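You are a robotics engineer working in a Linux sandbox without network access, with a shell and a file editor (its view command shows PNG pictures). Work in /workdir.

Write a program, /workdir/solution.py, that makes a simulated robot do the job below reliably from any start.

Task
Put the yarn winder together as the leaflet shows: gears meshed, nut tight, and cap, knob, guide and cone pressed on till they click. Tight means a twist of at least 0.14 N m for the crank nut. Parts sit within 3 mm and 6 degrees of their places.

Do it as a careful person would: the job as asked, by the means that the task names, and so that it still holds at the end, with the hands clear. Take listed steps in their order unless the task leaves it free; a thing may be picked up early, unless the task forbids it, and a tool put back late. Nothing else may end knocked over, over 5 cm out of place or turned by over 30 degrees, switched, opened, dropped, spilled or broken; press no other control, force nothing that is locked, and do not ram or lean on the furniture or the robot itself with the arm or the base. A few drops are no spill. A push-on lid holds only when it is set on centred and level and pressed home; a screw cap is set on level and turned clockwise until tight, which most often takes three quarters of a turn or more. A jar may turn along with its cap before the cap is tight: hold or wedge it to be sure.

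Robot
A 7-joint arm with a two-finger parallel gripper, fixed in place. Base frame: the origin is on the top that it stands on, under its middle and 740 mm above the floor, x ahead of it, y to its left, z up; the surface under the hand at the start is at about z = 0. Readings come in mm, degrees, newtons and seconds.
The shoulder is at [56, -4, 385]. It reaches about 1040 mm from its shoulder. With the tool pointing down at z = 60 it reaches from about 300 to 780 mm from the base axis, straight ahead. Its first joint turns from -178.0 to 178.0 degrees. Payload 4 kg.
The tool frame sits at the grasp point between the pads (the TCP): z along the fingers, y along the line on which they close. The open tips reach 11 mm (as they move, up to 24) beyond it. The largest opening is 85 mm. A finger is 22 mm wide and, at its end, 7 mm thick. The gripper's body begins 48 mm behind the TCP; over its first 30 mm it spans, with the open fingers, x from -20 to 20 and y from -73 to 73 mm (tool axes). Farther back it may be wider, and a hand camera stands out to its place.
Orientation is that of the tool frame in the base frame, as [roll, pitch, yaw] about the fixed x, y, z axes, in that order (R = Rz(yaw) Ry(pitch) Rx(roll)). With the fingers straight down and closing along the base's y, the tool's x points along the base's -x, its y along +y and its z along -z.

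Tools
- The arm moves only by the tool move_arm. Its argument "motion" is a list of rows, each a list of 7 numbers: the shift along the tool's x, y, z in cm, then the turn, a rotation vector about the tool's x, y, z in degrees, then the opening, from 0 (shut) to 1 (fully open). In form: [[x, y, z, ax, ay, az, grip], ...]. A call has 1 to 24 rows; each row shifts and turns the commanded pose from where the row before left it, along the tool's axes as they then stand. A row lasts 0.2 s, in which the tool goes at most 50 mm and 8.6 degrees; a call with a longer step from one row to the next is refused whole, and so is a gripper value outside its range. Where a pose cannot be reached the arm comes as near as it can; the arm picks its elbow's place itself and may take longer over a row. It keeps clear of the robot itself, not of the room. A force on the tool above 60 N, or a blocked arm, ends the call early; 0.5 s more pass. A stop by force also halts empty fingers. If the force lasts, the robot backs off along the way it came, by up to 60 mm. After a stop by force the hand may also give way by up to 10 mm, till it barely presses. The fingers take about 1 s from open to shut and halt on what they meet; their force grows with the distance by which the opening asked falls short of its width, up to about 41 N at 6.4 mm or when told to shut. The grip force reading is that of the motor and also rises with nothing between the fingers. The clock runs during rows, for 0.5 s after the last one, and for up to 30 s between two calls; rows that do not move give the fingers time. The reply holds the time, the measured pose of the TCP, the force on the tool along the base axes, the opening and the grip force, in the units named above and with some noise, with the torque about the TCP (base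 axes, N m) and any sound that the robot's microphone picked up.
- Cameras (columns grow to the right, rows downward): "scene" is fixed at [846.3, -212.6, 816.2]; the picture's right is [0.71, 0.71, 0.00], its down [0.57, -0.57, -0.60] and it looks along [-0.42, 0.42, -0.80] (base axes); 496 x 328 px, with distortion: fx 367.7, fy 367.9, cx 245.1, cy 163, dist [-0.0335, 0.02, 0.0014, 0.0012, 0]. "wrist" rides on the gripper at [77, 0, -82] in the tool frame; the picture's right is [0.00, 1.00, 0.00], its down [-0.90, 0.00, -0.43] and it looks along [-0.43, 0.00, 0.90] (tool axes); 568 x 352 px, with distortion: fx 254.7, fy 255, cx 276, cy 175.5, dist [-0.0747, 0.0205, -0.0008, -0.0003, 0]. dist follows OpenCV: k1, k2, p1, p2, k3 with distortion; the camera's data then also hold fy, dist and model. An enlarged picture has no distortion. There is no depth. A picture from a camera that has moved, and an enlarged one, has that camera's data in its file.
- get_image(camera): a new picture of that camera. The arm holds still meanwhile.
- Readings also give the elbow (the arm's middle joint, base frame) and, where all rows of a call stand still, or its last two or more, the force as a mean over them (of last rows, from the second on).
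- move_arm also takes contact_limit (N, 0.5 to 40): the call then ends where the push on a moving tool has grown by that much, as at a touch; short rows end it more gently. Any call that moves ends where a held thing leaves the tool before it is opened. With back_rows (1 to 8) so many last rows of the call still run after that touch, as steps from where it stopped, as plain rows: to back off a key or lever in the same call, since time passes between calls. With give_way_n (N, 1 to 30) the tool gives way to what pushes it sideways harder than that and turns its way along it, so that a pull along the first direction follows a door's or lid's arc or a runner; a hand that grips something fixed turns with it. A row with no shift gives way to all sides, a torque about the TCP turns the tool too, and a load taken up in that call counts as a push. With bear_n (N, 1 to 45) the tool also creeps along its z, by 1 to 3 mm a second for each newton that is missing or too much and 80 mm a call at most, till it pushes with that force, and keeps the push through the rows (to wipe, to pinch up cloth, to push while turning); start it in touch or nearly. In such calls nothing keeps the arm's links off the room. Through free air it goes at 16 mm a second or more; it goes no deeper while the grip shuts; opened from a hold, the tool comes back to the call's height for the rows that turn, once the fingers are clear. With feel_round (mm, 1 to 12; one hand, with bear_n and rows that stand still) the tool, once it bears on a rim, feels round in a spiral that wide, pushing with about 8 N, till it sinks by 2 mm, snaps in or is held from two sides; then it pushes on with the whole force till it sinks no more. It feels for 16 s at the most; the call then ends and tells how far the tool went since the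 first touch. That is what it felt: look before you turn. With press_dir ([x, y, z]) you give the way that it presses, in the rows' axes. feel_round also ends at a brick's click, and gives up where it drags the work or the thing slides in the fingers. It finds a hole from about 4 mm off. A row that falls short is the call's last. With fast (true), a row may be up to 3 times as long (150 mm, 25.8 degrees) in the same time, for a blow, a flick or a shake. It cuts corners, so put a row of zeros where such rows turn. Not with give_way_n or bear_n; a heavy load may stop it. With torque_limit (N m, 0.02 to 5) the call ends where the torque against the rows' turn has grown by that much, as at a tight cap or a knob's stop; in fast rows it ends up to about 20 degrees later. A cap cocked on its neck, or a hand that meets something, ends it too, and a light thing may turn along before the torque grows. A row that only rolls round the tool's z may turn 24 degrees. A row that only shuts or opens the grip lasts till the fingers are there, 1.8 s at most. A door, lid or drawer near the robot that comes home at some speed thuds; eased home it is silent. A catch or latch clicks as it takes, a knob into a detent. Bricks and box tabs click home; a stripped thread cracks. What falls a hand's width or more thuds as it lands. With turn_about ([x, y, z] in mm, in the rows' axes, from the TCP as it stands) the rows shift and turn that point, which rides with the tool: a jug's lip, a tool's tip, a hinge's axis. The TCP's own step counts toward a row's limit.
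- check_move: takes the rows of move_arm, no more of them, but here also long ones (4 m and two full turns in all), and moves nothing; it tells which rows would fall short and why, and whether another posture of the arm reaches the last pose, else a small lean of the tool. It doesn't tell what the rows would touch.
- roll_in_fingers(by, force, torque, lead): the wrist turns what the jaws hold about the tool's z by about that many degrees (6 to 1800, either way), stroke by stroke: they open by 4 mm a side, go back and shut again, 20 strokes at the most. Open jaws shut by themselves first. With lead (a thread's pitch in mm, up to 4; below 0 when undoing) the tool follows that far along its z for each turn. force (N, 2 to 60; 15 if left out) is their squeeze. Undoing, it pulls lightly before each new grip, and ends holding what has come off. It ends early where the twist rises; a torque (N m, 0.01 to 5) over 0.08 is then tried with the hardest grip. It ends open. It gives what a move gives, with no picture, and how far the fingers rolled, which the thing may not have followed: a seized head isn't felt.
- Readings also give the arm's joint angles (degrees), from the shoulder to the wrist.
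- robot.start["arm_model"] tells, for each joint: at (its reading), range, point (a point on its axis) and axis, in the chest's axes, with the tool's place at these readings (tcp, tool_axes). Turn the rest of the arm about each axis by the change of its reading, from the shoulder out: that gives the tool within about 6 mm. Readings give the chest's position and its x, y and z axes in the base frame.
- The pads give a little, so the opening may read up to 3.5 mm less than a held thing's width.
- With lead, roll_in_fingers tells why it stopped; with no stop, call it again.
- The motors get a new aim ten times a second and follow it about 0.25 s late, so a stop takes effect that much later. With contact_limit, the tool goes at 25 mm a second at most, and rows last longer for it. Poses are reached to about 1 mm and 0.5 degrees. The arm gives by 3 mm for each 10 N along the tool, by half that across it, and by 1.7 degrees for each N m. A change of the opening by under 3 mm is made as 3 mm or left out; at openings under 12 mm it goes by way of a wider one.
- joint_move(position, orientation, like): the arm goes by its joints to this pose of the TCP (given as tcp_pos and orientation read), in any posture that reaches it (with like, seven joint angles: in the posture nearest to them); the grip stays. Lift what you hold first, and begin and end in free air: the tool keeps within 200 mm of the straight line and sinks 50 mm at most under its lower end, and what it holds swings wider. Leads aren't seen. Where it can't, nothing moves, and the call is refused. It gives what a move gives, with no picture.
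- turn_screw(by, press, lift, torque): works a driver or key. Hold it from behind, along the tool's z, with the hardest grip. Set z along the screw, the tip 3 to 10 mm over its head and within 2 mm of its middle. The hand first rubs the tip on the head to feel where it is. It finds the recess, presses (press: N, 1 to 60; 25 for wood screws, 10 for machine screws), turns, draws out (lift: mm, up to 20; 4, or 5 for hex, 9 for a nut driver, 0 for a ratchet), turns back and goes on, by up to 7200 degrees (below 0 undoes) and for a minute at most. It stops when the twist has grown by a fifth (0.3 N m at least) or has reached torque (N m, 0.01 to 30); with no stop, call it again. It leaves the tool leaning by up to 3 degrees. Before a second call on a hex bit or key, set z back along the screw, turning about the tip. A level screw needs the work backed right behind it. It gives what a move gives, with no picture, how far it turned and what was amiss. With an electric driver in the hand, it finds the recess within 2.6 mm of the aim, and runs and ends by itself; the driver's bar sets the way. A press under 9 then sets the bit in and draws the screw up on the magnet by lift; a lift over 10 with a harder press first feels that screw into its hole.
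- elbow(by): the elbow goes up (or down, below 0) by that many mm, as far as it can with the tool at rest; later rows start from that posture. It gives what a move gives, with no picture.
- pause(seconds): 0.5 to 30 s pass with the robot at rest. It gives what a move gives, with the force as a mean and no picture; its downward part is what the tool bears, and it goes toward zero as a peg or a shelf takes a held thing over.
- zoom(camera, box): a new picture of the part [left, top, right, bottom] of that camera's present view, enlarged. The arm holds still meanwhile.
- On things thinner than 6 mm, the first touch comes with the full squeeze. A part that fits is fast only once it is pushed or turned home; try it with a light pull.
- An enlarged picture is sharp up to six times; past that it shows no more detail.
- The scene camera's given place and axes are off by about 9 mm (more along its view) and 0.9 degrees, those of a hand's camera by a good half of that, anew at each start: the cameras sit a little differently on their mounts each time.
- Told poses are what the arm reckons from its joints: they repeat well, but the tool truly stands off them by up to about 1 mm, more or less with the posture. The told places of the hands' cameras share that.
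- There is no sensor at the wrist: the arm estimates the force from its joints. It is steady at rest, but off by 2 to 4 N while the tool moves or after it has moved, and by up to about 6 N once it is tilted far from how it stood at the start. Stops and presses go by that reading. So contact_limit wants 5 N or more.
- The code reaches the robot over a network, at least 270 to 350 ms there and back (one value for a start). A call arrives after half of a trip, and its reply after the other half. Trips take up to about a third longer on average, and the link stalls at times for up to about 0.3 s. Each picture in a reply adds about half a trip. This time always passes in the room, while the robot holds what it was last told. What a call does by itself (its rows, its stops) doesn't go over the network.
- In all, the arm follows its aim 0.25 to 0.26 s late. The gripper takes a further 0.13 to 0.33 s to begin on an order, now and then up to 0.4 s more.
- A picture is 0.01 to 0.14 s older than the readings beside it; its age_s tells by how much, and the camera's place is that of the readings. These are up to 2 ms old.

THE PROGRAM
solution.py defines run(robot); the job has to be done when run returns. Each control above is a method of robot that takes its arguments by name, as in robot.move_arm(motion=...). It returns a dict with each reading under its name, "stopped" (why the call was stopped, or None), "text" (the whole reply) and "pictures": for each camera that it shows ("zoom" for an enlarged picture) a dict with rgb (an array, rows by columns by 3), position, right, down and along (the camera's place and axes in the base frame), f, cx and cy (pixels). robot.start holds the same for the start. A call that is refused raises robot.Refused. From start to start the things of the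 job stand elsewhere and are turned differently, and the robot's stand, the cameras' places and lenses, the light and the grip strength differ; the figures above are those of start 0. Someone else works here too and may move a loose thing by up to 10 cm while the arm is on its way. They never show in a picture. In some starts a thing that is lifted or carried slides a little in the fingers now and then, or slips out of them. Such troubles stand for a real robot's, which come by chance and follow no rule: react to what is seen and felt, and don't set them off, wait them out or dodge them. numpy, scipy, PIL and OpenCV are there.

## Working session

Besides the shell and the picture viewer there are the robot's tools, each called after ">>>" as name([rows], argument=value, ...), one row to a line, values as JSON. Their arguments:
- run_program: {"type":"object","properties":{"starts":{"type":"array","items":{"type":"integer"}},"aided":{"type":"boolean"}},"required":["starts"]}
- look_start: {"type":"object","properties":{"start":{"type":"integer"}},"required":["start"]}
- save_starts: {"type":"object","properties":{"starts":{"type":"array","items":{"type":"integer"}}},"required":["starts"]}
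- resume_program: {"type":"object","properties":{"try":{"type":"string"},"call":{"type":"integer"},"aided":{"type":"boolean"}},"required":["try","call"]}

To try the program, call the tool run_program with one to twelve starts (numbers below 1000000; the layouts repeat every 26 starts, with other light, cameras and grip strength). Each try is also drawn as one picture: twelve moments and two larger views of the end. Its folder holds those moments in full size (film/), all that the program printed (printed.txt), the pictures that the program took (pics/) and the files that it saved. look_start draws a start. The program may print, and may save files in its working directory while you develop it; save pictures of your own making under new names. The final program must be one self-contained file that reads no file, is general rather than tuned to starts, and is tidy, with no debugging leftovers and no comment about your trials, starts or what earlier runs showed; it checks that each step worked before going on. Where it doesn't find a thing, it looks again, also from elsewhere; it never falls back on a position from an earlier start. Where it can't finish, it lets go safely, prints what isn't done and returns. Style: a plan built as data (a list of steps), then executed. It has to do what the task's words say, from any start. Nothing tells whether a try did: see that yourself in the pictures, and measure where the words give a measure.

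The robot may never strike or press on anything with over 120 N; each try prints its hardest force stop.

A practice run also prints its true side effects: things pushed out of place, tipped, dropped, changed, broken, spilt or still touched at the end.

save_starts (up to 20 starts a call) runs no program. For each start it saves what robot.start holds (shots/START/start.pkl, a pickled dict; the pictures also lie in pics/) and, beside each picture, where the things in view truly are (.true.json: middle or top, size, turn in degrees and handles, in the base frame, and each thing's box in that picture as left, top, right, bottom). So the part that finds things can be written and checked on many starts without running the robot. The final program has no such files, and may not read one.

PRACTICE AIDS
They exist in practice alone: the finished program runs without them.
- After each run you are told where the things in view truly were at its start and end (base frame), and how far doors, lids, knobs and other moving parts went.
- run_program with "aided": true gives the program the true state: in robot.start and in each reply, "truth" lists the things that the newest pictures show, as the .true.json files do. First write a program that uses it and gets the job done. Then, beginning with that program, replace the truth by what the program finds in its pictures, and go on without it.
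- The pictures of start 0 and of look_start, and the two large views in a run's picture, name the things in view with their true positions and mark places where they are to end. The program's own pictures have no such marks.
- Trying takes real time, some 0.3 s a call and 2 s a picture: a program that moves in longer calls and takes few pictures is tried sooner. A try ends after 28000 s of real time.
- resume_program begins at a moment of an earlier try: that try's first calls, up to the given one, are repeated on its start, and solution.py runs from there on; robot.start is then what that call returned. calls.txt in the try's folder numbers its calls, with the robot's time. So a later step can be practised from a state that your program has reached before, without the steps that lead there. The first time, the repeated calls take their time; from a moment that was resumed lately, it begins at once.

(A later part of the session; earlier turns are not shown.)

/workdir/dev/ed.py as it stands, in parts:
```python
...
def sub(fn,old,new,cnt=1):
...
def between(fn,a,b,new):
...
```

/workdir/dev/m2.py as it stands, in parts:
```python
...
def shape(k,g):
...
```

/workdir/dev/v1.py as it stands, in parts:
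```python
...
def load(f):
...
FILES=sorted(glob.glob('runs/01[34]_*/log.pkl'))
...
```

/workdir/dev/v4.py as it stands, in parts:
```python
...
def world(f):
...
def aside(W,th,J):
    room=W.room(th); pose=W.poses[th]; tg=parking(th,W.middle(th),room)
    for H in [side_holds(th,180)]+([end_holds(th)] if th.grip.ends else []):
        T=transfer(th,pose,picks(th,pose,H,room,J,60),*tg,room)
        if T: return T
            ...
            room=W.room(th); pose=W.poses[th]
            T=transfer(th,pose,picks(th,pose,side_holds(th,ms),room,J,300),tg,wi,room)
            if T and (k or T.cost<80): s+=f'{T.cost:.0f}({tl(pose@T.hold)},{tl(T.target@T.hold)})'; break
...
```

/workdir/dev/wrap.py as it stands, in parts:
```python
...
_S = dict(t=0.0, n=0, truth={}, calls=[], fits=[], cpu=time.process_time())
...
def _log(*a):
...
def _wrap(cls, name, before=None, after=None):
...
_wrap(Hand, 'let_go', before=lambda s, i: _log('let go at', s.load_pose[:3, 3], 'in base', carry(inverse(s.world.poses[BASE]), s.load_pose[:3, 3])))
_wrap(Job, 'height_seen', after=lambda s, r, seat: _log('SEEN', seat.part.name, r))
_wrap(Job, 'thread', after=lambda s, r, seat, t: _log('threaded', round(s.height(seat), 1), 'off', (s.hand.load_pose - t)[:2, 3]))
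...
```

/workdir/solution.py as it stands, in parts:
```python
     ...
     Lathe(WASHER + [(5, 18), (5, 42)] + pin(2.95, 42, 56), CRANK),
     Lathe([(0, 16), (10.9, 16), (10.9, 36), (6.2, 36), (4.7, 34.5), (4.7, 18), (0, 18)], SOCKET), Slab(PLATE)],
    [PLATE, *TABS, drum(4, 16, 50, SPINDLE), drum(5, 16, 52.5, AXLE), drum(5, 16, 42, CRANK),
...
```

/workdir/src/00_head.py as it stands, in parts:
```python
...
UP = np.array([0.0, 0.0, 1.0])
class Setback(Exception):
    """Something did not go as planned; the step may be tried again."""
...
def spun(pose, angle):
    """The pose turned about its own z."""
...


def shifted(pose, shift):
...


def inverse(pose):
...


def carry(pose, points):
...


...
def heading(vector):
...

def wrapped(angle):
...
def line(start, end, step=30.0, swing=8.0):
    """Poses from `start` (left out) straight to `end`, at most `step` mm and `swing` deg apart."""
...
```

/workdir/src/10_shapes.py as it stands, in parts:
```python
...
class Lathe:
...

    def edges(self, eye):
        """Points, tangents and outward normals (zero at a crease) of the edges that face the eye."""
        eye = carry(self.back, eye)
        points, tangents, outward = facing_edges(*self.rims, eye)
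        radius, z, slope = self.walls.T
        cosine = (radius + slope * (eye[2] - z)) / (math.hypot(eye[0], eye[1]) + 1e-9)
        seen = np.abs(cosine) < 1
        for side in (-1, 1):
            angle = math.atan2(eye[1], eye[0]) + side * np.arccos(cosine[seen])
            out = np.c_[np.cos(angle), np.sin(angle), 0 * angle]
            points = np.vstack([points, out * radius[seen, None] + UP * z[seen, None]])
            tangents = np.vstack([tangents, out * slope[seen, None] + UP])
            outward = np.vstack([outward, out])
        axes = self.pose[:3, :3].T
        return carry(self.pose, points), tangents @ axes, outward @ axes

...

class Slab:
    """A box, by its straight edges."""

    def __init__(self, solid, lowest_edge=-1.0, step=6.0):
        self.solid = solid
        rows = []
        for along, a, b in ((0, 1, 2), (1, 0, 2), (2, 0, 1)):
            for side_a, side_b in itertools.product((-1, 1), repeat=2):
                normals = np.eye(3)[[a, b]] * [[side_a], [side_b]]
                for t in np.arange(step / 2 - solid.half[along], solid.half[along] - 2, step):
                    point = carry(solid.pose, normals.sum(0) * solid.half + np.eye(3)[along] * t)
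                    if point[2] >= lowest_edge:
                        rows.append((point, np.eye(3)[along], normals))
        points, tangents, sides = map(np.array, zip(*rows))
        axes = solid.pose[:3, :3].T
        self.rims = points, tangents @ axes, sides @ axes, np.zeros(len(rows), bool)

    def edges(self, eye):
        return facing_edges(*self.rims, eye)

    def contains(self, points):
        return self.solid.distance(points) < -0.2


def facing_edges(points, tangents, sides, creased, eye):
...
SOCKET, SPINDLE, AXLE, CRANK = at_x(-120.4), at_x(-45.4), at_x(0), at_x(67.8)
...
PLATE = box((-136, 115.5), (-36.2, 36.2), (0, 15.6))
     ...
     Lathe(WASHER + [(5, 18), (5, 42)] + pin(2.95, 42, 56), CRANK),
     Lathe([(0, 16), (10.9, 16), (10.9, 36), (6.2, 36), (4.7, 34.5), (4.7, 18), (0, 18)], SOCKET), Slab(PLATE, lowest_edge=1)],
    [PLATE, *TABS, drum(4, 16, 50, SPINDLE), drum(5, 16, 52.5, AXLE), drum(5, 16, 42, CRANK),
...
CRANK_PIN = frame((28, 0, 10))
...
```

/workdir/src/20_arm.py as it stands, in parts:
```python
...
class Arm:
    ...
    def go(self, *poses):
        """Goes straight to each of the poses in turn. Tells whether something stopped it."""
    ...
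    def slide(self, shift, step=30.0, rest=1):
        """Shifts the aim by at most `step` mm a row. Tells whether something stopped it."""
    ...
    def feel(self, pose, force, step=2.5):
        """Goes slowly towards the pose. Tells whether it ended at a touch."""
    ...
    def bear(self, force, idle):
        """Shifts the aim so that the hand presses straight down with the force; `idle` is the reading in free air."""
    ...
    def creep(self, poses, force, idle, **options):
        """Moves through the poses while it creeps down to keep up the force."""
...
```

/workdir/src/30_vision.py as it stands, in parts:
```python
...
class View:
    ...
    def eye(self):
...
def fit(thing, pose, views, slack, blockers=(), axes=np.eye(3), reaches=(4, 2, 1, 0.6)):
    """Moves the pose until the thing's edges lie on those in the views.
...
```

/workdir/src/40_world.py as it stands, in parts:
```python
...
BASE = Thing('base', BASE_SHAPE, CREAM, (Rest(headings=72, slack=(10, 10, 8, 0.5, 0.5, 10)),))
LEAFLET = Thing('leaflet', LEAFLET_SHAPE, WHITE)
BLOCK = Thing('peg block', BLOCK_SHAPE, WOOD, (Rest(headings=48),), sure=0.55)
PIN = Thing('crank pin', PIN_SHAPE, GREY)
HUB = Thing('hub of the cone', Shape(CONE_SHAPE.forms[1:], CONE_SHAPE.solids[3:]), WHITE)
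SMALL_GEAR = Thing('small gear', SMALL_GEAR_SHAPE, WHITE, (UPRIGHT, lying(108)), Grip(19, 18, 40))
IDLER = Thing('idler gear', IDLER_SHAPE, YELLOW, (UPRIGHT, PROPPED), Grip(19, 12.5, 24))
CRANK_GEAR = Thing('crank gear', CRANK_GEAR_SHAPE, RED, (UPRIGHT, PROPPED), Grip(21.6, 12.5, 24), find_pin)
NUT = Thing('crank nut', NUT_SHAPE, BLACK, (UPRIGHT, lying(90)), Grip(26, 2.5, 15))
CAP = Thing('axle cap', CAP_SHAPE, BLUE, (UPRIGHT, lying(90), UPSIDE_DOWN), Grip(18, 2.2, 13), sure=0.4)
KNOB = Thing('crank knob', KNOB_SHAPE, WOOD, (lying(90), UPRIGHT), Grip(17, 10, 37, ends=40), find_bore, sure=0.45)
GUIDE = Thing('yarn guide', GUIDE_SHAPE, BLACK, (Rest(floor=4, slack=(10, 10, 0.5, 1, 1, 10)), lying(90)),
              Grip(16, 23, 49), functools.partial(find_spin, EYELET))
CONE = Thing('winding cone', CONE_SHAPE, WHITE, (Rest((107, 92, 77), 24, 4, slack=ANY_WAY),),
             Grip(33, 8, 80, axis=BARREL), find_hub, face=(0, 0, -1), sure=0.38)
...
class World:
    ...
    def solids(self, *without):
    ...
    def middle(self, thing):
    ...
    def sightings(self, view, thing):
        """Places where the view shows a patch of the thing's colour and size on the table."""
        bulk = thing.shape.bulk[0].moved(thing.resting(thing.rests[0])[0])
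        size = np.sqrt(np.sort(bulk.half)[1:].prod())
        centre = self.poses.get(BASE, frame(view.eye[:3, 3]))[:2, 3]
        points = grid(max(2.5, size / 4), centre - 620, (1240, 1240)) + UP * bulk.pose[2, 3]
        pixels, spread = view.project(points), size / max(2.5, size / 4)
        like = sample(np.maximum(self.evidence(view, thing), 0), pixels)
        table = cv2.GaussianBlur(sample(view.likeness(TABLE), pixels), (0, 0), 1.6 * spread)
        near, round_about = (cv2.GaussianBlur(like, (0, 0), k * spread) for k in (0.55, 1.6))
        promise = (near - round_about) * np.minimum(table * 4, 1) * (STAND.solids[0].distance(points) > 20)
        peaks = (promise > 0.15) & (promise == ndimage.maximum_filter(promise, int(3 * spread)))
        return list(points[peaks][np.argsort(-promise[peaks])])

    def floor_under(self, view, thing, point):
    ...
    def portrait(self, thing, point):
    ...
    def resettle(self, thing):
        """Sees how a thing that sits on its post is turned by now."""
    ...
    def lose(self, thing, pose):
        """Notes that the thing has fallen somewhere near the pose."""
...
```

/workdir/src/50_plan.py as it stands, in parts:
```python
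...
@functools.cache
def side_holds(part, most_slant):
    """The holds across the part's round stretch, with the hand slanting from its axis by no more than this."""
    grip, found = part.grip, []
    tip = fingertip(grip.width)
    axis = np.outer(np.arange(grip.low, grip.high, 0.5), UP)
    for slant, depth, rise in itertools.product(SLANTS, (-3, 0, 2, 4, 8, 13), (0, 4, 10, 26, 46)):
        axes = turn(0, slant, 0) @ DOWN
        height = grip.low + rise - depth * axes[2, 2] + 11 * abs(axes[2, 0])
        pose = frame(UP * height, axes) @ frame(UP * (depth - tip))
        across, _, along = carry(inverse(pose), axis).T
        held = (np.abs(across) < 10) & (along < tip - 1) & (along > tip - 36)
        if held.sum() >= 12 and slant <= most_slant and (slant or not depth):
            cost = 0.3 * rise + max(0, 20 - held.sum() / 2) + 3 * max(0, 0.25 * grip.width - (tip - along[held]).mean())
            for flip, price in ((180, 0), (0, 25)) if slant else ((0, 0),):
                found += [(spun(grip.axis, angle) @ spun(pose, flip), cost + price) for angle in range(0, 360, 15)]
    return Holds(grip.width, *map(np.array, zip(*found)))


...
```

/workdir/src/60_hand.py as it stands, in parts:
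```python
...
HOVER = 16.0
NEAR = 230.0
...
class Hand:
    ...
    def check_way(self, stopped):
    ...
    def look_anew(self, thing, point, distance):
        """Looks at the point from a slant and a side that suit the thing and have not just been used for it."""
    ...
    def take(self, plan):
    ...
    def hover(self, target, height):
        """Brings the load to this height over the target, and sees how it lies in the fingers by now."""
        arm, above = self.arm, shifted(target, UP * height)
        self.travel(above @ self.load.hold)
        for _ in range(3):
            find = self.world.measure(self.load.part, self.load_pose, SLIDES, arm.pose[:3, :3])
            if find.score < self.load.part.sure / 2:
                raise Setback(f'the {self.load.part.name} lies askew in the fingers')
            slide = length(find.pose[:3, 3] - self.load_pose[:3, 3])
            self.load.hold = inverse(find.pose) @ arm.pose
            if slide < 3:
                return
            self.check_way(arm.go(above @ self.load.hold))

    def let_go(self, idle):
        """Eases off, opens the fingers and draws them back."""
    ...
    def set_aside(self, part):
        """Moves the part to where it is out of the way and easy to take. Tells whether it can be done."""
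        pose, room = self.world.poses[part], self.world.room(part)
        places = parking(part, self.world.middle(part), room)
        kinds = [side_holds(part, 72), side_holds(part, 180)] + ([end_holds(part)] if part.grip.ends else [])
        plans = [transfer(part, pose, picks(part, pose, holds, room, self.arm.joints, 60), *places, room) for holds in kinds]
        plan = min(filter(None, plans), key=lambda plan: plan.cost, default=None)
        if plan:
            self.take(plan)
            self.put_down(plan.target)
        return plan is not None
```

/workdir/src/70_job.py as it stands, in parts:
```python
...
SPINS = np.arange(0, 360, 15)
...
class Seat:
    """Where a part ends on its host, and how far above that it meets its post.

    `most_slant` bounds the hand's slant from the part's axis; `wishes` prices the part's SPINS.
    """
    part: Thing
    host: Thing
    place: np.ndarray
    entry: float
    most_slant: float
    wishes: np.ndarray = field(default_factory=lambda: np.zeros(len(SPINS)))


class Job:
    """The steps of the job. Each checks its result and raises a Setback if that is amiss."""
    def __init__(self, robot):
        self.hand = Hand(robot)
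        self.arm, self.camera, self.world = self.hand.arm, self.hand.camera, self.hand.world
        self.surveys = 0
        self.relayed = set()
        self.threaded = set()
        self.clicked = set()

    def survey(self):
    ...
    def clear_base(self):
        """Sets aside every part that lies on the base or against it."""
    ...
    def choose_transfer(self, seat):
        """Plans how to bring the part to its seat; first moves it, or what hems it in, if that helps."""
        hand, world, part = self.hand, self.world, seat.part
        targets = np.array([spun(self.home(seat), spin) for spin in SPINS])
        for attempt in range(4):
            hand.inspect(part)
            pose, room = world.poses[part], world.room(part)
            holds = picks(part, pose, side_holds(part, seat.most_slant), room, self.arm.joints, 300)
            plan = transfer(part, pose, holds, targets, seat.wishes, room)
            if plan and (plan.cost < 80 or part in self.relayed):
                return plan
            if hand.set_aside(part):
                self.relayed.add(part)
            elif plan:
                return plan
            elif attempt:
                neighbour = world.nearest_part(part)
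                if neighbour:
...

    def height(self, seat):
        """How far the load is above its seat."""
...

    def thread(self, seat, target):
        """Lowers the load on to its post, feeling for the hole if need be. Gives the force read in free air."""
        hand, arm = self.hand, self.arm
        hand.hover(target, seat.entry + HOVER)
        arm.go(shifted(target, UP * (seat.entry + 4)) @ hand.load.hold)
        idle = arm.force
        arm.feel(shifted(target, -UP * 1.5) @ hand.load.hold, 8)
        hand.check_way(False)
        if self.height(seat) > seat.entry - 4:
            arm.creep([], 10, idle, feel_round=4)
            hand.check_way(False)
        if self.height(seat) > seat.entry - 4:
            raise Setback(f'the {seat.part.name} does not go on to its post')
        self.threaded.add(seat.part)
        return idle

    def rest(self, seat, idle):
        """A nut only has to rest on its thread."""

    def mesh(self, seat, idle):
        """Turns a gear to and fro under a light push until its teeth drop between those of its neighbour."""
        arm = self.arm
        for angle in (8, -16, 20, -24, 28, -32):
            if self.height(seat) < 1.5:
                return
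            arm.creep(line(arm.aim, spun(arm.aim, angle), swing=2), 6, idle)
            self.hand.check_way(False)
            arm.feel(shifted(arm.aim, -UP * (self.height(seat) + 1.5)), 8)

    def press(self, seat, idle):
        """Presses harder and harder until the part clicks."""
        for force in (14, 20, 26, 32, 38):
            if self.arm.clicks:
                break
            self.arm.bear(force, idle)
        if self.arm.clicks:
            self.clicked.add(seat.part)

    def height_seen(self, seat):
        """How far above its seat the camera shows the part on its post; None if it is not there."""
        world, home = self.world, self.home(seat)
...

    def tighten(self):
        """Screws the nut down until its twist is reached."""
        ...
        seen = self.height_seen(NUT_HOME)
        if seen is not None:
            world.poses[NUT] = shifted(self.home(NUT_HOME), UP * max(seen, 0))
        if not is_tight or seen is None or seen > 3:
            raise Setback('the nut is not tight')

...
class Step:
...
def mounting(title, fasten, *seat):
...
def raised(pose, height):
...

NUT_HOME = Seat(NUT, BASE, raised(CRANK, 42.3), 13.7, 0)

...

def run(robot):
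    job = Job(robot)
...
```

View /workdir/out/a.png

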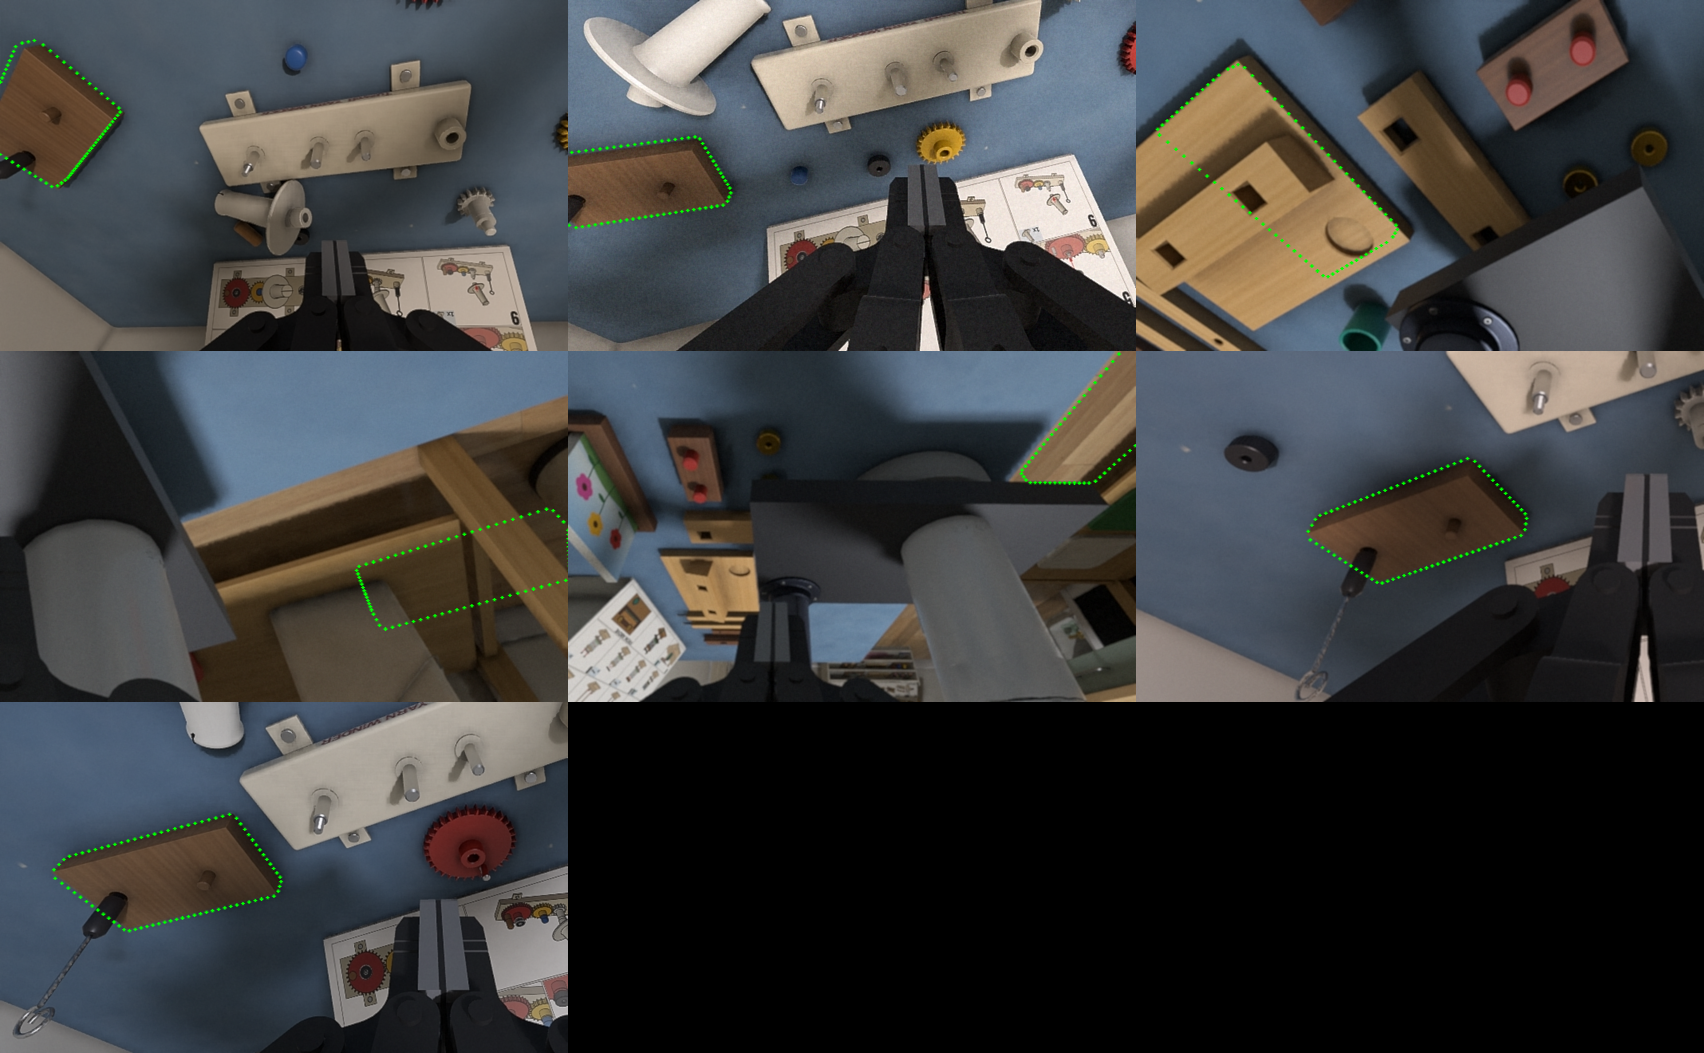

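```bash
cd /workdir && cat > /tmp/d.py <<'EOF'
import json,glob,numpy as np
R={}
for s in range(26):
    T={}
    for f in glob.glob(f'shots/{s}/**/*.true.json',recursive=True):
        d=json.load(open(f)); d=d if isinstance(d,list) else d.get('things',d)
        for t in d: T[t['name']]=t
    b=[t for n,t in T.items() if 'base' in n]
    if not b: print(s,list(T)); continue
    c=np.array(b[0]['centre'][:2])
    for n,t in T.items():
        if 'centre' in t: R.setdefault(n,[]).append(round(np.linalg.norm(np.array(t['centre'][:2])-c)))
for n,v in R.items(): print(n,sorted(v))
EOF
python3 /tmp/d.py
```

```text
0 ['small gear', 'crank gear', 'crank nut', 'axle cap', 'crank knob', 'yarn guide', 'winding cone']
1 ['small gear', 'idler gear', 'crank gear', 'crank nut', 'crank knob', 'yarn guide', 'winding cone', 'peg block', 'leaflet']
2 ['small gear', 'idler gear', 'crank gear', 'crank nut', 'axle cap', 'crank knob', 'yarn guide', 'winding cone']
3 ['small gear', 'idler gear', 'crank gear', 'crank nut', 'axle cap', 'crank knob', 'yarn guide', 'winding cone', 'leaflet']
4 ['small gear', 'idler gear', 'crank gear', 'crank nut', 'axle cap', 'crank knob', 'yarn guide', 'winding cone', 'flower painting', 'ledge peg', 'slotted block', 'peg stand', 'leaflet', 'brass nut']
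5 ['small gear', 'idler gear', 'crank gear', 'crank nut', 'axle cap', 'crank knob', 'yarn guide', 'winding cone', 'leaflet', 'flower painting']
6 ['small gear', 'crank gear', 'crank nut', 'axle cap', 'crank knob', 'yarn guide', 'winding cone']
7 ['small gear', 'idler gear', 'crank gear', 'crank nut', 'axle cap', 'crank knob', 'yarn guide', 'winding cone']
8 ['small gear', 'idler gear', 'crank gear', 'crank nut', 'axle cap', 'crank knob', 'yarn guide', 'winding cone']
9 ['small gear', 'idler gear', 'crank gear', 'crank nut', 'axle cap', 'crank knob', 'yarn guide', 'winding cone']
10 ['small gear', 'idler gear', 'crank gear', 'crank nut', 'axle cap', 'crank knob', 'yarn guide', 'winding cone']
11 ['idler gear', 'crank gear', 'crank nut', 'axle cap', 'crank knob', 'yarn guide', 'winding cone']
12 ['small gear', 'idler gear', 'crank gear', 'crank nut', 'axle cap', 'crank knob', 'yarn guide', 'winding cone', 'leaflet']
13 ['small gear', 'idler gear', 'crank gear', 'crank nut', 'axle cap', 'crank knob', 'yarn guide', 'winding cone', 'flower painting', 'ledge peg', 'slotted block', 'peg stand', 'brass nut', 'leaflet']
14 ['small gear', 'idler gear', 'crank gear', 'crank nut', 'axle cap', 'crank knob', 'yarn guide', 'winding cone', 'peg block', 'leaflet']
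15 ['small gear', 'idler gear', 'crank gear', 'crank nut', 'axle cap', 'crank knob', 'yarn guide', 'winding cone', 'leaflet']
16 ['small gear', 'idler gear', 'crank gear', 'crank nut', 'axle cap', 'crank knob', 'yarn guide', 'winding cone']
17 ['small gear', 'idler gear', 'crank gear', 'crank nut', 'axle cap', 'crank knob', 'yarn guide', 'winding cone']
18 ['small gear', 'idler gear', 'crank gear', 'crank nut', 'axle cap', 'crank knob', 'yarn guide', 'winding cone']
19 ['small gear', 'crank gear', 'crank nut', 'axle cap', 'crank knob', 'yarn guide', 'winding cone', 'leaflet', 'flower painting', 'slotted block']
20 ['small gear', 'idler gear', 'crank gear', 'crank nut', 'axle cap', 'crank knob', 'yarn guide', 'winding cone', 'leaflet', 'flower painting', 'peg stand', 'slotted block']
21 ['small gear', 'idler gear', 'crank gear', 'crank nut', 'axle cap', 'crank knob', 'yarn guide', 'winding cone', 'leaflet', 'peg block']
22 ['small gear', 'idler gear', 'crank gear', 'crank nut', 'axle cap', 'crank knob', 'yarn guide', 'winding cone', 'leaflet', 'peg block']
23 ['small gear', 'idler gear', 'crank gear', 'crank nut', 'axle cap', 'crank knob', 'yarn guide', 'winding cone', 'leaflet', 'flower painting']
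24 ['small gear', 'idler gear', 'crank gear', 'crank nut', 'axle cap', 'crank knob', 'yarn guide', 'winding cone', 'peg block', 'leaflet']
25 ['small gear', 'idler gear', 'crank gear', 'crank nut', 'axle cap', 'crank knob', 'yarn guide', 'winding cone', 'leaflet', 'peg block']
```

```bash
cd /workdir && cat > /tmp/d.py <<'EOF'
import sys; sys.path.insert(0,'dev')
from v4 import *
R={}
for f in FILES:
    D,cam,W=world(f); B=W.poses[BASE]
    for n,t in D['truth'].items():
        if 'centre' in t: R.setdefault(n,[]).append(np.round(carry(inverse(B),t['centre'])[:2]).astype(int).tolist())
for n,v in R.items():
    v=np.array(v); print(n,len(v),v.min(0),v.max(0),np.sort(np.linalg.norm(v-(-10,0),axis=1)).round()[[0,-2,-1]] if len(v)>1 else '')
EOF
OMP_NUM_THREADS=1 python3 /tmp/d.py 2>&1 | tail -30; sed -n 1,200p dev/v1.py | head -60
```

```text
small gear 24 [-322 -169] [ 97 159] [ 72. 319. 348.]
idler gear 24 [-365 -212] [ 29 175] [ 99. 355. 381.]
crank gear 24 [-326 -243] [ 23 104] [104. 303. 316.]
crank nut 24 [-102 -173] [392 141] [ 64. 405. 405.]
axle cap 24 [-144 -240] [301 197] [ 69. 341. 351.]
crank knob 24 [ -53 -272] [433 213] [ 83. 448. 465.]
yarn guide 24 [257 -44] [359 105] [271. 370. 371.]
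winding cone 24 [-106 -201] [400 101] [ 63. 379. 424.]
flower painting 1 [-515  117] [-515  117] 
# offline: sightings on wides + recognise on stored zooms
import pickle,glob,cv2,numpy as np,sys,time
sys.path.insert(0,'dev'); from fit0 import grid as mont
exec(''.join(open(f).read() for f in sorted(glob.glob('src/[0-4]*.py'))))
np.set_printoptions(precision=2,suppress=True,linewidth=200)
class FR: pass
def load(f):
    D=pickle.load(open(f,'rb')); r=FR(); r.start=D['start']; arm=Arm(r); cam=Camera(arm)
    V=[(e['tag'],View(e['pic'],cam,e['gap']),e['pic']['rgb']) for e in D['log']]; cam.balance([v for t,v,_ in V if t=='wide'])
    for t,v,rgb in V: v.rgb=rgb
    return D,cam,V
def overlay(v,items,sc=1):
    im=cv2.resize(v.rgb,None,fx=sc,fy=sc,interpolation=cv2.INTER_CUBIC)[:,:,::-1].copy()
    for th,pose in items:
        if pose is None: continue
        P,_,O=th.shape.edges(carry(inverse(pose),v.eye[:3,3])) if th.shape.forms else (th.shape.solids[0].surface(20),0,np.ones((999,3)))
        for u,o in zip(v.project(carry(pose,P)),O): cv2.circle(im,tuple(np.round(((u+.5)*sc-.5)*8).astype(int).clip(-99999,99999).tolist()),9,(0,255,0) if o.any() else (255,0,255),-1,cv2.LINE_AA,3)
    return im
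BY={t.name:t for t in LOOSE}
FILES=sorted(glob.glob('runs/01[34]_*/log.pkl'))
if __name__=='__main__':
    res={}; ims=[]
    for f in FILES:
        D,cam,V=load(f); W=World(cam); t0=time.time(); out=[]
        wides=[v for t,v,_ in V if t=='wide']; best=(None,None,0)
        for v in wides:
            for p in W.sightings(v,BASE)[:2]:
                r=W.recognise(v,BASE,p); out.append(round(r[2],2))
                if r[2]>best[2]: best=r; bv=v
        W.poses[BASE]=best[0]
        for v in wides: W.carve(v)
        W.place_leaflet(); L=W.poses.get(LEAFLET); lt=min((t for n,t in D['truth'].items() if n.startswith('leaflet')),key=lambda t:length(np.array(t['centre'])-best[0][:3,3]),default=dict(centre=[0,0,0],yaw=0))
        print(f[9:16],out,best[0][:2,3].round(0),round(heading(best[0][:3,0])),'leaf',None if L is None else ((carry(L,(0,92,133))-lt['centre']).round(0),round(wrapped(heading(L[:3,0])-lt['yaw']))),round(time.time()-t0,1))
        ims.append(overlay(bv,[(BASE,best[0])]+([(LEAFLET,L)] if L is not None else []))[:260])
    mont([cv2.resize(i,None,fx=.7,fy=.7,interpolation=cv2.INTER_AREA) for i in ims],4,'out/a.png')
```

```bash
cd /workdir && cat > /tmp/e.py <<'EOF'
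exec(open('dev/ed.py').read())
between('S','class Slab:','    def edges(self, eye):\n        return facing_edges(*self.rims, eye)','''class Slab:
    """A box whose straight edges are fitted, apart from those that lie on the table."""

    def __init__(self, solid, step=6.0):
        self.solid = solid
        rows = []
        for along, a, b in ((0, 1, 2), (1, 0, 2), (2, 0, 1)):
            for side_a, side_b in itertools.product((-1, 1), (1,) if along < 2 else (-1, 1)):
                normals = np.eye(3)[[a, b]] * [[side_a], [side_b]]
                for t in np.arange(step / 2 - solid.half[along], solid.half[along] - 2, step):
                    rows.append((normals.sum(0) * solid.half + np.eye(3)[along] * t, np.eye(3)[along], normals))
        points, tangents, sides = map(np.array, zip(*rows))
        axes = solid.pose[:3, :3].T
        self.rims = carry(solid.pose, points), tangents @ axes, sides @ axes, np.zeros(len(rows), bool)

''')
sub('S','Slab(PLATE, lowest_edge=1)]','Slab(PLATE)]')
sub('W','sure=0.55)\nPIN','sure=0.6)\nPIN')
sub('W','''        return list(points[peaks][np.argsort(-promise[peaks])])
''','''        far = np.linalg.norm(points[peaks][:, :2] - centre, axis=1) / 480
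        return list(points[peaks][np.argsort(-promise[peaks] / (1 + far ** 6))])
''')
# ---- holds by slant range
sub('P','''def side_holds(part, most_slant):
    """The holds across the part's round stretch, with the hand slanting from its axis by no more than this."""''','''def side_holds(part, slants):
    """The holds across the part's round stretch, with the hand slanting from its axis within these bounds."""''')
sub('P','slant <= most_slant and','slants[0] <= slant <= slants[1] and')
sub('N','side_holds(part, 72), side_holds(part, 180)','side_holds(part, (0, 72)), side_holds(part, (0, 180))')
sub('J','''`most_slant` bounds''','''`slants` bounds''')
sub('J','    most_slant: float\n','    slants: tuple = (0, 0)\n')
sub('J','seat.most_slant','seat.slants')
sub('J','''        self.threaded = set()
        self.clicked = set()
''','')
between('J','    def thread(self, seat, target):','    def tighten(self):','''    def thread(self, seat, target):
        """Lowers the load on to its post, feeling for the hole if need be. Gives the force read in free air."""
        hand, arm = self.hand, self.arm
        for search in (4, 8):
            hand.hover(target, seat.entry + HOVER)
            hand.check_way(arm.go(shifted(target, UP * (seat.entry + 7)) @ hand.load.hold))
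            idle = arm.force
            arm.feel(shifted(target, -UP * 1.5) @ hand.load.hold, 8)
            hand.check_way(False)
            if self.height(seat) > seat.entry - 4:
                arm.creep([], 10, idle, feel_round=search)
                hand.check_way(False)
            if self.height(seat) < seat.entry - 4:
                return idle
            hand.check_way(arm.slide(UP * HOVER, 8, rest=0))
        raise Setback(f'the {seat.part.name} does not go on to its post')

    def height_seen(self, seat):
        """How far above its seat the camera shows the part on its post; infinite if it is not there."""
        world, home = self.world, self.home(seat)
        pose = spun(home, heading(home[:3, :3].T @ world.poses[seat.part][:3, 0]))
        view = world.portrait(seat.part, carry(pose, seat.part.shape.middle))
        find = max((fit(seat.part, shifted(pose, UP * rise), [view], (0.5, 0.5, 4, 0.5, 0.5, 4), world.solids(seat.part))
                    for rise in np.arange(0, seat.entry, 6)), key=lambda find: find.support)
        return find.pose[2, 3] - home[2, 3] if find.score > seat.part.sure / 2 else math.inf

    def release(self, seat, idle):
        """Lets go of the part. Tells whether it is down on its seat, by feel and by sight."""
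        felt = self.height(seat)
        self.hand.let_go(idle)
        seen = self.height_seen(seat)
        return seen < 5 and min(seen, felt) < 2

    def mesh(self, seat, idle):
        """Turns a gear to and fro under a light push until its teeth drop between those of its neighbour."""
        arm = self.arm
        for angle in (8, -16, 20, -24, 28, -32):
            if self.height(seat) < 1.5:
                break
            arm.creep(line(arm.aim, spun(arm.aim, angle), swing=2), 6, idle)
            self.hand.check_way(False)
            arm.feel(shifted(arm.aim, -UP * (self.height(seat) + 1.5)), 8)
        return self.release(seat, idle)

    def press(self, seat, idle):
        """Presses harder and harder until the part clicks, and lets go. Tells whether it has clicked."""
        for force in (14, 20, 26, 32, 38):
            if not self.arm.clicks:
                self.arm.bear(force, idle)
        self.hand.let_go(idle)
        return self.arm.clicks > 0

    def mount(self, seat, fasten):
        hand, world, part = self.hand, self.world, seat.part
        self.clear_base()
        if seat.host is not BASE:
            hand.look_anew(seat.host, world.middle(seat.host), NEAR)
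            world.resettle(seat.host)
        plan = self.choose_transfer(seat)
        hand.take(plan)
        self.arm.clicks = 0
        if not fasten(self, seat, self.thread(seat, plan.target)):
            world.lose(part, world.poses[part])
            raise Setback(f'the {part.name} is not home')
        world.fixed.add(part)

''')
sub('J','''        if seen is not None:
            world.poses[NUT] = shifted(self.home(NUT_HOME), UP * max(seen, 0))
        if not is_tight or seen is None or seen > 3:
''','''        if seen < math.inf:
            world.poses[NUT] = shifted(self.home(NUT_HOME), UP * max(seen, 0))
        if not is_tight or seen > 3:
''')
between('J','NUT_HOME = Seat','def run(robot):','''NUT_HOME = Seat(NUT, BASE, raised(CRANK, 42.3), 13.7)

PLAN = [
    Step('survey the table', Job.survey),
    Step('calibrate the camera', Job.calibrate),
    Step('find the parts', Job.find_parts),
    mounting('put on the small gear', Job.mesh, SMALL_GEAR, BASE, raised(SPINDLE, 18), 32),
    mounting('mesh the idler gear', Job.mesh, IDLER, BASE, raised(AXLE, 18), 34.5),
    mounting('mesh the crank gear', Job.mesh, CRANK_GEAR, BASE, raised(CRANK, 18), 38, (0, 0), 0.2 * np.abs(wrapped(SPINS + 45))),
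    mounting('put on the nut', Job.release, NUT, BASE, raised(CRANK, 48.7), 7.3, (0, 45)),
    Step('tighten the nut', Job.tighten),
    mounting('press on the cap', Job.press, CAP, BASE, raised(AXLE, 43.2), 9.3, (0, 45)),
    mounting('press on the knob', Job.press, KNOB, CRANK_GEAR, CRANK_PIN, 16, (0, 72)),
    mounting('press in the guide', Job.press, GUIDE, BASE, raised(SOCKET, 16.7), 19.3, (54, 80), np.where(SPINS % 180, 40, SPINS / 30)),
    mounting('press on the cone', Job.press, CONE, BASE, raised(SPINDLE, 58), 14, (0, 90)),
]


''')
sub('N','''            if find.score < self.load.part.sure / 2:
                raise Setback(f'the {self.load.part.name} lies askew in the fingers')
''','''            if find.score < self.load.part.sure / 2:
                return
''')
sub('D',"_wrap(Job, 'height_seen', after=lambda s, r, seat: _log('SEEN', seat.part.name, r))","_wrap(Job, 'height_seen', after=lambda s, r, seat: _log('SEEN', seat.part.name, round(r, 1), _S['truth'].get(seat.part.name, {}).get('centre')))")
EOF
python3 /tmp/e.py; sed -i 's/side_holds(th,180)/side_holds(th,(0,180))/; s/side_holds(th,ms)/side_holds(th,(54 if th is GUIDE else 0,ms))/' dev/v4.py; OMP_NUM_THREADS=1 timeout 570 python3 dev/v4.py
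```

```text
52 gear:R40(18,18)>4(0,0) gear:FAIL gear:21(0,0) nut:12(0,0) cap:24(0,0) knob:46(18,72) guid:59(54,54) cone:R131(19,17)>125(68,75) 10s
53 gear:4(0,0) gear:23(0,0) gear:18(0,0) nut:R41(36,36)>12(0,0) cap:70(18,18) knob:R92(0,0)>R82(0,0)>R82(0,0)> guid:55(54,54) cone:48(18,71) 5s
54 ASIDE 116 gear:2(0,0) gear:22(0,0) gear:15(0,0) nut:12(0,0) cap:20(0,0) knob:70(36,54) guid:40(54,54) cone:R103(17,17)>R103(17,17)>R103(17,17)> 9s
55 gear:4(0,0) gear:20(0,0) gear:16(0,0) nut:11(0,0) cap:23(0,0) knob:R97(30,0E)>101(36,54) guid:37(54,54) cone:62(51,60) 4s
56 gear:3(0,0) gear:13(0,0) gear:27(0,0) nut:31(0,0) cap:13(0,0) knob:R95(0,0)>R38(36,54)>13(0,0) guid:71(53,54) cone:51(25,71) 4s
57 gear:2(0,0) gear:22(0,0) gear:R77(36,36)>15(0,0) nut:R29(18,18)>12(0,0) cap:55(18,18) knob:R131(36,36)>R82(0,0)>R82(0,0)> guid:69(54,54) cone:32(35,51) 5s
58 gear:3(0,0) gear:35(0,0) gear:21(0,0) nut:12(0,0) cap:24(0,0) knob:59(18,72) guid:57(53,54) cone:71(50,71) 3s
59 gear:2(0,0) gear:R31(18,18)>21(0,0) gear:16(0,0) nut:13(0,0) cap:27(0,0) knob:R96(0,0)>R84(0,0)>R84(0,0)> guid:R159(45,45)>61(23,72) cone:R119(11,1)>63(23,79) 9s
60 ASIDE 110 gear:FAIL gear:20(0,0) gear:17(0,0) nut:12(0,0) cap:21(0,0) knob:R103(15,0)>35(36,54) guid:58(55,54) cone:40(44,59) 4s
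61 ASIDE 104 gear:2(0,0) gear:22(0,0) gear:20(0,0) nut:12(0,0) cap:28(0,0) knob:R98(18,18)>47(45,45) guid:59(54,54) cone:34(35,57) 4s
62 gear:9(0,0) gear:22(0,0) gear:16(0,0) nut:14(0,0) cap:21(0,0) knob:R87(0,0)>R82(0,0)>R82(0,0)> guid:59(54,54) cone:43(17,71) 3s
63 gear:17(0,0) gear:23(0,0) gear:16(0,0) nut:11(0,0) cap:23(0,0) knob:57(18,72) guid:59(54,54) cone:39(35,51) 3s
65 ASIDE 112 gear:8(0,0) gear:R54(18,18)>22(0,0) gear:19(0,0) nut:25(0,0) cap:23(0,0) knob:57(36,54) guid:45(54,54) cone:46(44,65) 4s
66 ASIDE 126 gear:4(0,0) gear:13(0,0) gear:R62(18,18)>16(0,0) nut:13(0,0) cap:26(0,0) knob:42(18,72) guid:50(54,54) cone:R116(1,1)>R116(1,1)>R116(1,1)> 7s
67 ASIDE 111 gear:4(0,0) gear:22(0,0) gear:18(0,0) nut:11(0,0) cap:24(0,0) knob:53(27,63) guid:49(54,54) cone:35(44,54) 4s
68 gear:4(0,0) gear:21(0,0) gear:R52(18,18)>19(0,0) nut:14(0,0) cap:29(18,18) knob:41(27,63) guid:71(54,54) cone:R111(12,1)>63(23,79) 4s
69 gear:3(0,0) gear:R51(18,18)>24(0,0) gear:29(0,0) nut:12(0,0) cap:24(0,0) knob:R70(27,63)>13(0,0) guid:63(55,54) cone:32(35,51) 5s
70 ASIDE 117 gear:4(0,0) gear:21(0,0) gear:21(0,0) nut:12(0,0) cap:21(0,0) knob:R83(18,18)>R82(18,18)>R82(18,18)> guid:55(54,54) cone:54(35,68) 6s
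71 gear:3(0,0) gear:R57(36,36)>15(0,0) gear:15(0,0) nut:11(0,0) cap:15(0,0) knob:R85(0,0)>80(27,63) guid:77(54,54) cone:48(35,68) 3s
73 ASIDE 123 gear:3(0,0) gear:23(0,0) gear:20(0,0) nut:15(0,0) cap:21(0,0) knob:R72(27,63)>17(0,0) guid:71(54,54) cone:46(53,57) 4s
74 ASIDE 115 gear:2(0,0) gear:23(0,0) gear:28(0,0) nut:14(0,0) cap:22(0,0) knob:50(18,72) guid:47(54,54) cone:40(44,60) 4s
75 gear:4(0,0) gear:34(0,0) gear:30(0,0) nut:R30(18,18)>14(0,0) cap:30(18,18) knob:R94(0,0)>R82(0,0)>R82(0,0)> guid:74(55,54) cone:45(18,69) 4s
76 ASIDE 141 gear:4(0,0) gear:R55(36,36)>22(0,0) gear:R79(36,36)>22(0,0) nut:18(0,0) cap:24(0,0) knob:45(36,54) guid:57(54,54) cone:78(56,68) 3s
77 gear:2(0,0) gear:R51(18,18)>23(0,0) gear:26(0,0) nut:12(0,0) cap:22(0,0) knob:R102(30,0E)>38(18,72) guid:FAIL cone:49(12,75) 3s
```

```bash
cd /workdir && grep -n "TAKE\|=====" runs/019_start1/printed.txt runs/018_start1/printed.txt runs/020_start2/printed.txt runs/020_start3/printed.txt runs/021_start4/printed.txt runs/021_start5/printed.txt | grep -v "=====" | cut -c6-190
```

```text
019_start1/printed.txt:30:[ 487.5 #174] TAKE winding cone cost 97 width 33 tilts 18 17 to [481.2 -44.4  40.5] hold [-1.4  7.6 55.8]
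019_start1/printed.txt:54:[ 534.5 #195] TAKE axle cap cost 13 width 18 tilts 0 0 to [525.9 245.1  43.2] hold [ 0.   0.  26.5]
019_start1/printed.txt:84:[ 572.5 #220] TAKE crank knob cost 90 width 40 tilts 10 5 to [631.9 -24.    8.5] hold [-17.2   3.   20. ]
019_start1/printed.txt:105:[ 609.0 #238] TAKE crank knob cost 31 width 17 tilts 40 45 to [611.3 222.6  28.3] hold [-15.2   4.1  35. ]
019_start1/printed.txt:136:[ 655.3 #264] TAKE yarn guide cost 37 width 16 tilts 37 36 to [405.5 245.2  16.7] hold [-1.7 -6.4 59.1]
019_start1/printed.txt:170:[ 716.6 #292] TAKE winding cone cost 42 width 33 tilts 53 36 to [480.5 245.1  58. ] hold [ 1.5  6.2 56.4]
018_start1/printed.txt:54:[  90.7 #52] TAKE small gear cost 3 width 19 tilts 0 0 to [480.5 245.1  18. ] hold [ 0.   0.  42.2]
018_start1/printed.txt:82:[ 127.0 #75] TAKE idler gear cost 14 width 19 tilts 0 0 to [525.9 245.1  18. ] hold [ 0.   0.  36.7]
018_start1/printed.txt:114:[ 171.4 #102] TAKE crank gear cost 20 width 21.6 tilts 0 0 to [593.7 245.   18. ] hold [ 0.   0.  36.6]
018_start1/printed.txt:146:[ 222.2 #129] TAKE crank nut cost 36 width 26 tilts 37 36 to [593.7 245.   48.7] hold [-6.2 -1.7 28.3]
020_start2/printed.txt:55:[  84.9 #53] TAKE winding cone cost 119 width 33 tilts 10 1 to [592.3 125.2  47.9] hold [ 14.  -14.5  58.6]
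020_start2/printed.txt:78:[ 128.9 #73] TAKE small gear cost 2 width 19 tilts 0 0 to [480.8 295.1  18. ] hold [ 0.   0.  42.2]
020_start2/printed.txt:104:[ 162.8 #94] TAKE idler gear cost 13 width 19 tilts 0 0 to [526.2 295.2  18. ] hold [ 0.   0.  36.7]
020_start2/printed.txt:130:[ 197.3 #115] TAKE crank gear cost 15 width 21.6 tilts 0 0 to [594.  295.2  18. ] hold [ 0.   0.  36.6]
020_start2/printed.txt:156:[ 236.6 #136] TAKE crank nut cost 11 width 26 tilts 1 0 to [594.  295.2  48.7] hold [ 0.   0.  26.4]
020_start2/printed.txt:194:[ 475.4 #168] TAKE axle cap cost 13 width 18 tilts 0 0 to [526.2 295.2  43.2] hold [ 0.   0.  26.5]
020_start2/printed.txt:224:[ 520.0 #193] TAKE crank knob cost 57 width 17 tilts 35 54 to [613.9 275.5  28. ] hold [-19.7   0.   37.2]
020_start2/printed.txt:257:[ 578.8 #220] TAKE yarn guide cost 25 width 16 tilts 36 36 to [405.8 295.1  16.7] hold [-11.9   0.   53.1]
020_start2/printed.txt:288:[ 629.3 #246] TAKE yarn guide cost 134 width 16 tilts 44 45 to [172.8 392.   11. ] hold [-17.2   0.   58. ]
020_start2/printed.txt:314:[ 680.4 #269] TAKE yarn guide cost 113 width 16 tilts 8 18 to [172.8 392.   13.4] hold [-16.4 -16.4  45. ]
020_start2/printed.txt:336:[ 716.8 #288] TAKE yarn guide cost 30 width 16 tilts 36 54 to [405.8 295.1  16.7] hold [-13.2   0.   46.2]
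020_start3/printed.txt:47:[  75.8 #45] TAKE small gear cost 3 width 19 tilts 0 0 to [429.2 295.1  18. ] hold [ 0.   0.  42.2]
020_start3/printed.txt:75:[ 111.5 #68] TAKE idler gear cost 13 width 19 tilts 1 0 to [474.6 294.9  18. ] hold [ 0.   0.  36.7]
020_start3/printed.txt:101:[ 145.9 #89] TAKE crank gear cost 15 width 21.6 tilts 0 0 to [542.4 294.5  18. ] hold [ 0.   0.  36.6]
020_start3/printed.txt:129:[ 186.2 #112] TAKE crank nut cost 11 width 26 tilts 0 0 to [542.4 294.5  48.7] hold [ 0.   0.  26.4]
020_start3/printed.txt:168:[ 429.0 #145] TAKE axle cap cost 14 width 18 tilts 0 0 to [474.6 294.9  43.2] hold [ 0.   0.  26.5]
020_start3/printed.txt:202:[ 479.2 #174] TAKE crank knob cost 99 width 40 tilts 20 10 to [619.3  72.3   8.5] hold [-16.4   6.   20. ]
020_start3/printed.txt:227:[ 519.8 #196] TAKE crank knob cost 94 width 17 tilts 27 63 to [561.5 271.9  27.4] hold [-19.9   0.   40.8]
020_start3/printed.txt:249:[ 568.4 #215] TAKE crank knob cost 85 width 17 tilts 27 63 to [560.9 271.4  27.4] hold [-21.6   0.   30.8]
020_start3/printed.txt:283:[ 626.7 #244] TAKE yarn guide cost 28 width 16 tilts 36 36 to [354.2 295.4  16.7] hold [-11.9   0.   53.1]
021_start4/printed.txt:60:[ 115.5 #63] TAKE crank nut cost 39 width 26 tilts 0 0 to [264. 460.   0.] hold [ 0.   0.  30.4]
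021_start4/printed.txt:82:[ 150.1 #82] TAKE small gear cost 3 width 19 tilts 0 0 to [530.7 294.4  18. ] hold [ 0.   0.  42.2]
021_start4/printed.txt:108:[ 186.9 #103] TAKE idler gear cost 13 width 19 tilts 0 0 to [576.1 294.9  18. ] hold [ 0.   0.  36.7]
021_start4/printed.txt:134:[ 225.9 #124] TAKE crank gear cost 25 width 21.6 tilts 1 0 to [643.8 295.6  18. ] hold [ 0.   0.  36.6]
021_start4/printed.txt:165:[ 274.8 #150] TAKE crank nut cost 12 width 26 tilts 0 0 to [643.8 295.6  48.7] hold [ 0.   0.  26.4]
021_start4/printed.txt:205:[ 518.1 #184] TAKE axle cap cost 13 width 18 tilts 0 0 to [576.1 294.9  43.2] hold [ 0.   0.  26.5]
021_start4/printed.txt:236:[ 566.7 #210] TAKE crank knob cost 88 width 40 tilts 0 0 to [320.  382.3   8.5] hold [-17.5   0.   20. ]
021_start4/printed.txt:259:[ 604.8 #230] TAKE crank knob cost 56 width 17 tilts 27 63 to [328. 364.   0.] hold [-21.6   0.   34.8]
021_start4/printed.txt:286:[ 657.9 #254] TAKE crank knob cost 12 width 17 tilts 1 0 to [660.7 273.2  28.2] hold [ 0.   0.  34.3]
021_start5/printed.txt:55:[  91.7 #52] TAKE small gear cost 2 width 19 tilts 0 0 to [430.9 245.5  18. ] hold [ 0.   0.  42.2]
021_start5/printed.txt:81:[ 125.2 #73] TAKE idler gear cost 21 width 19 tilts 0 0 to [476.3 245.6  18. ] hold [ 0.   0.  36.7]
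021_start5/printed.txt:107:[ 165.9 #94] TAKE crank gear cost 59 width 21.6 tilts 18 18 to [120. 492.   0.] hold [ 3.3 -0.9 38.8]
021_start5/printed.txt:122:[ 192.5 #106] TAKE crank gear cost 19 width 21.6 tilts 0 0 to [544.1 245.8  18. ] hold [ 0.   0.  36.6]
021_start5/printed.txt:148:[ 233.9 #127] TAKE crank nut cost 22 width 26 tilts 18 18 to [544.1 245.8  48.7] hold [-2.4  2.4 28.6]
021_start5/printed.txt:189:[ 483.4 #162] TAKE axle cap cost 53 width 18 tilts 18 18 to [476.3 245.6  43.2] hold [-4.4 -4.4 28.7]
021_start5/printed.txt:225:[ 542.9 #193] TAKE crank knob cost 66 width 17 tilts 27 63 to [472. -52.   0.] hold [-19.9   0.   40.8]
021_start5/printed.txt:253:[ 608.0 #218] TAKE crank knob cost 12 width 17 tilts 0 0 to [564.7 226.2  27.8] hold [ 0.   0.  34.3]
021_start5/printed.txt:282:[ 652.3 #242] TAKE yarn guide cost 40 width 16 tilts 36 36 to [355.9 245.3  16.7] hold [-11.9   0.   53.1]
021_start5/printed.txt:315:[ 710.4 #270] TAKE winding cone cost 32 width 33 tilts 35 51 to [430.9 245.5  58. ] hold [ 0.9 -2.5 51.3]
```

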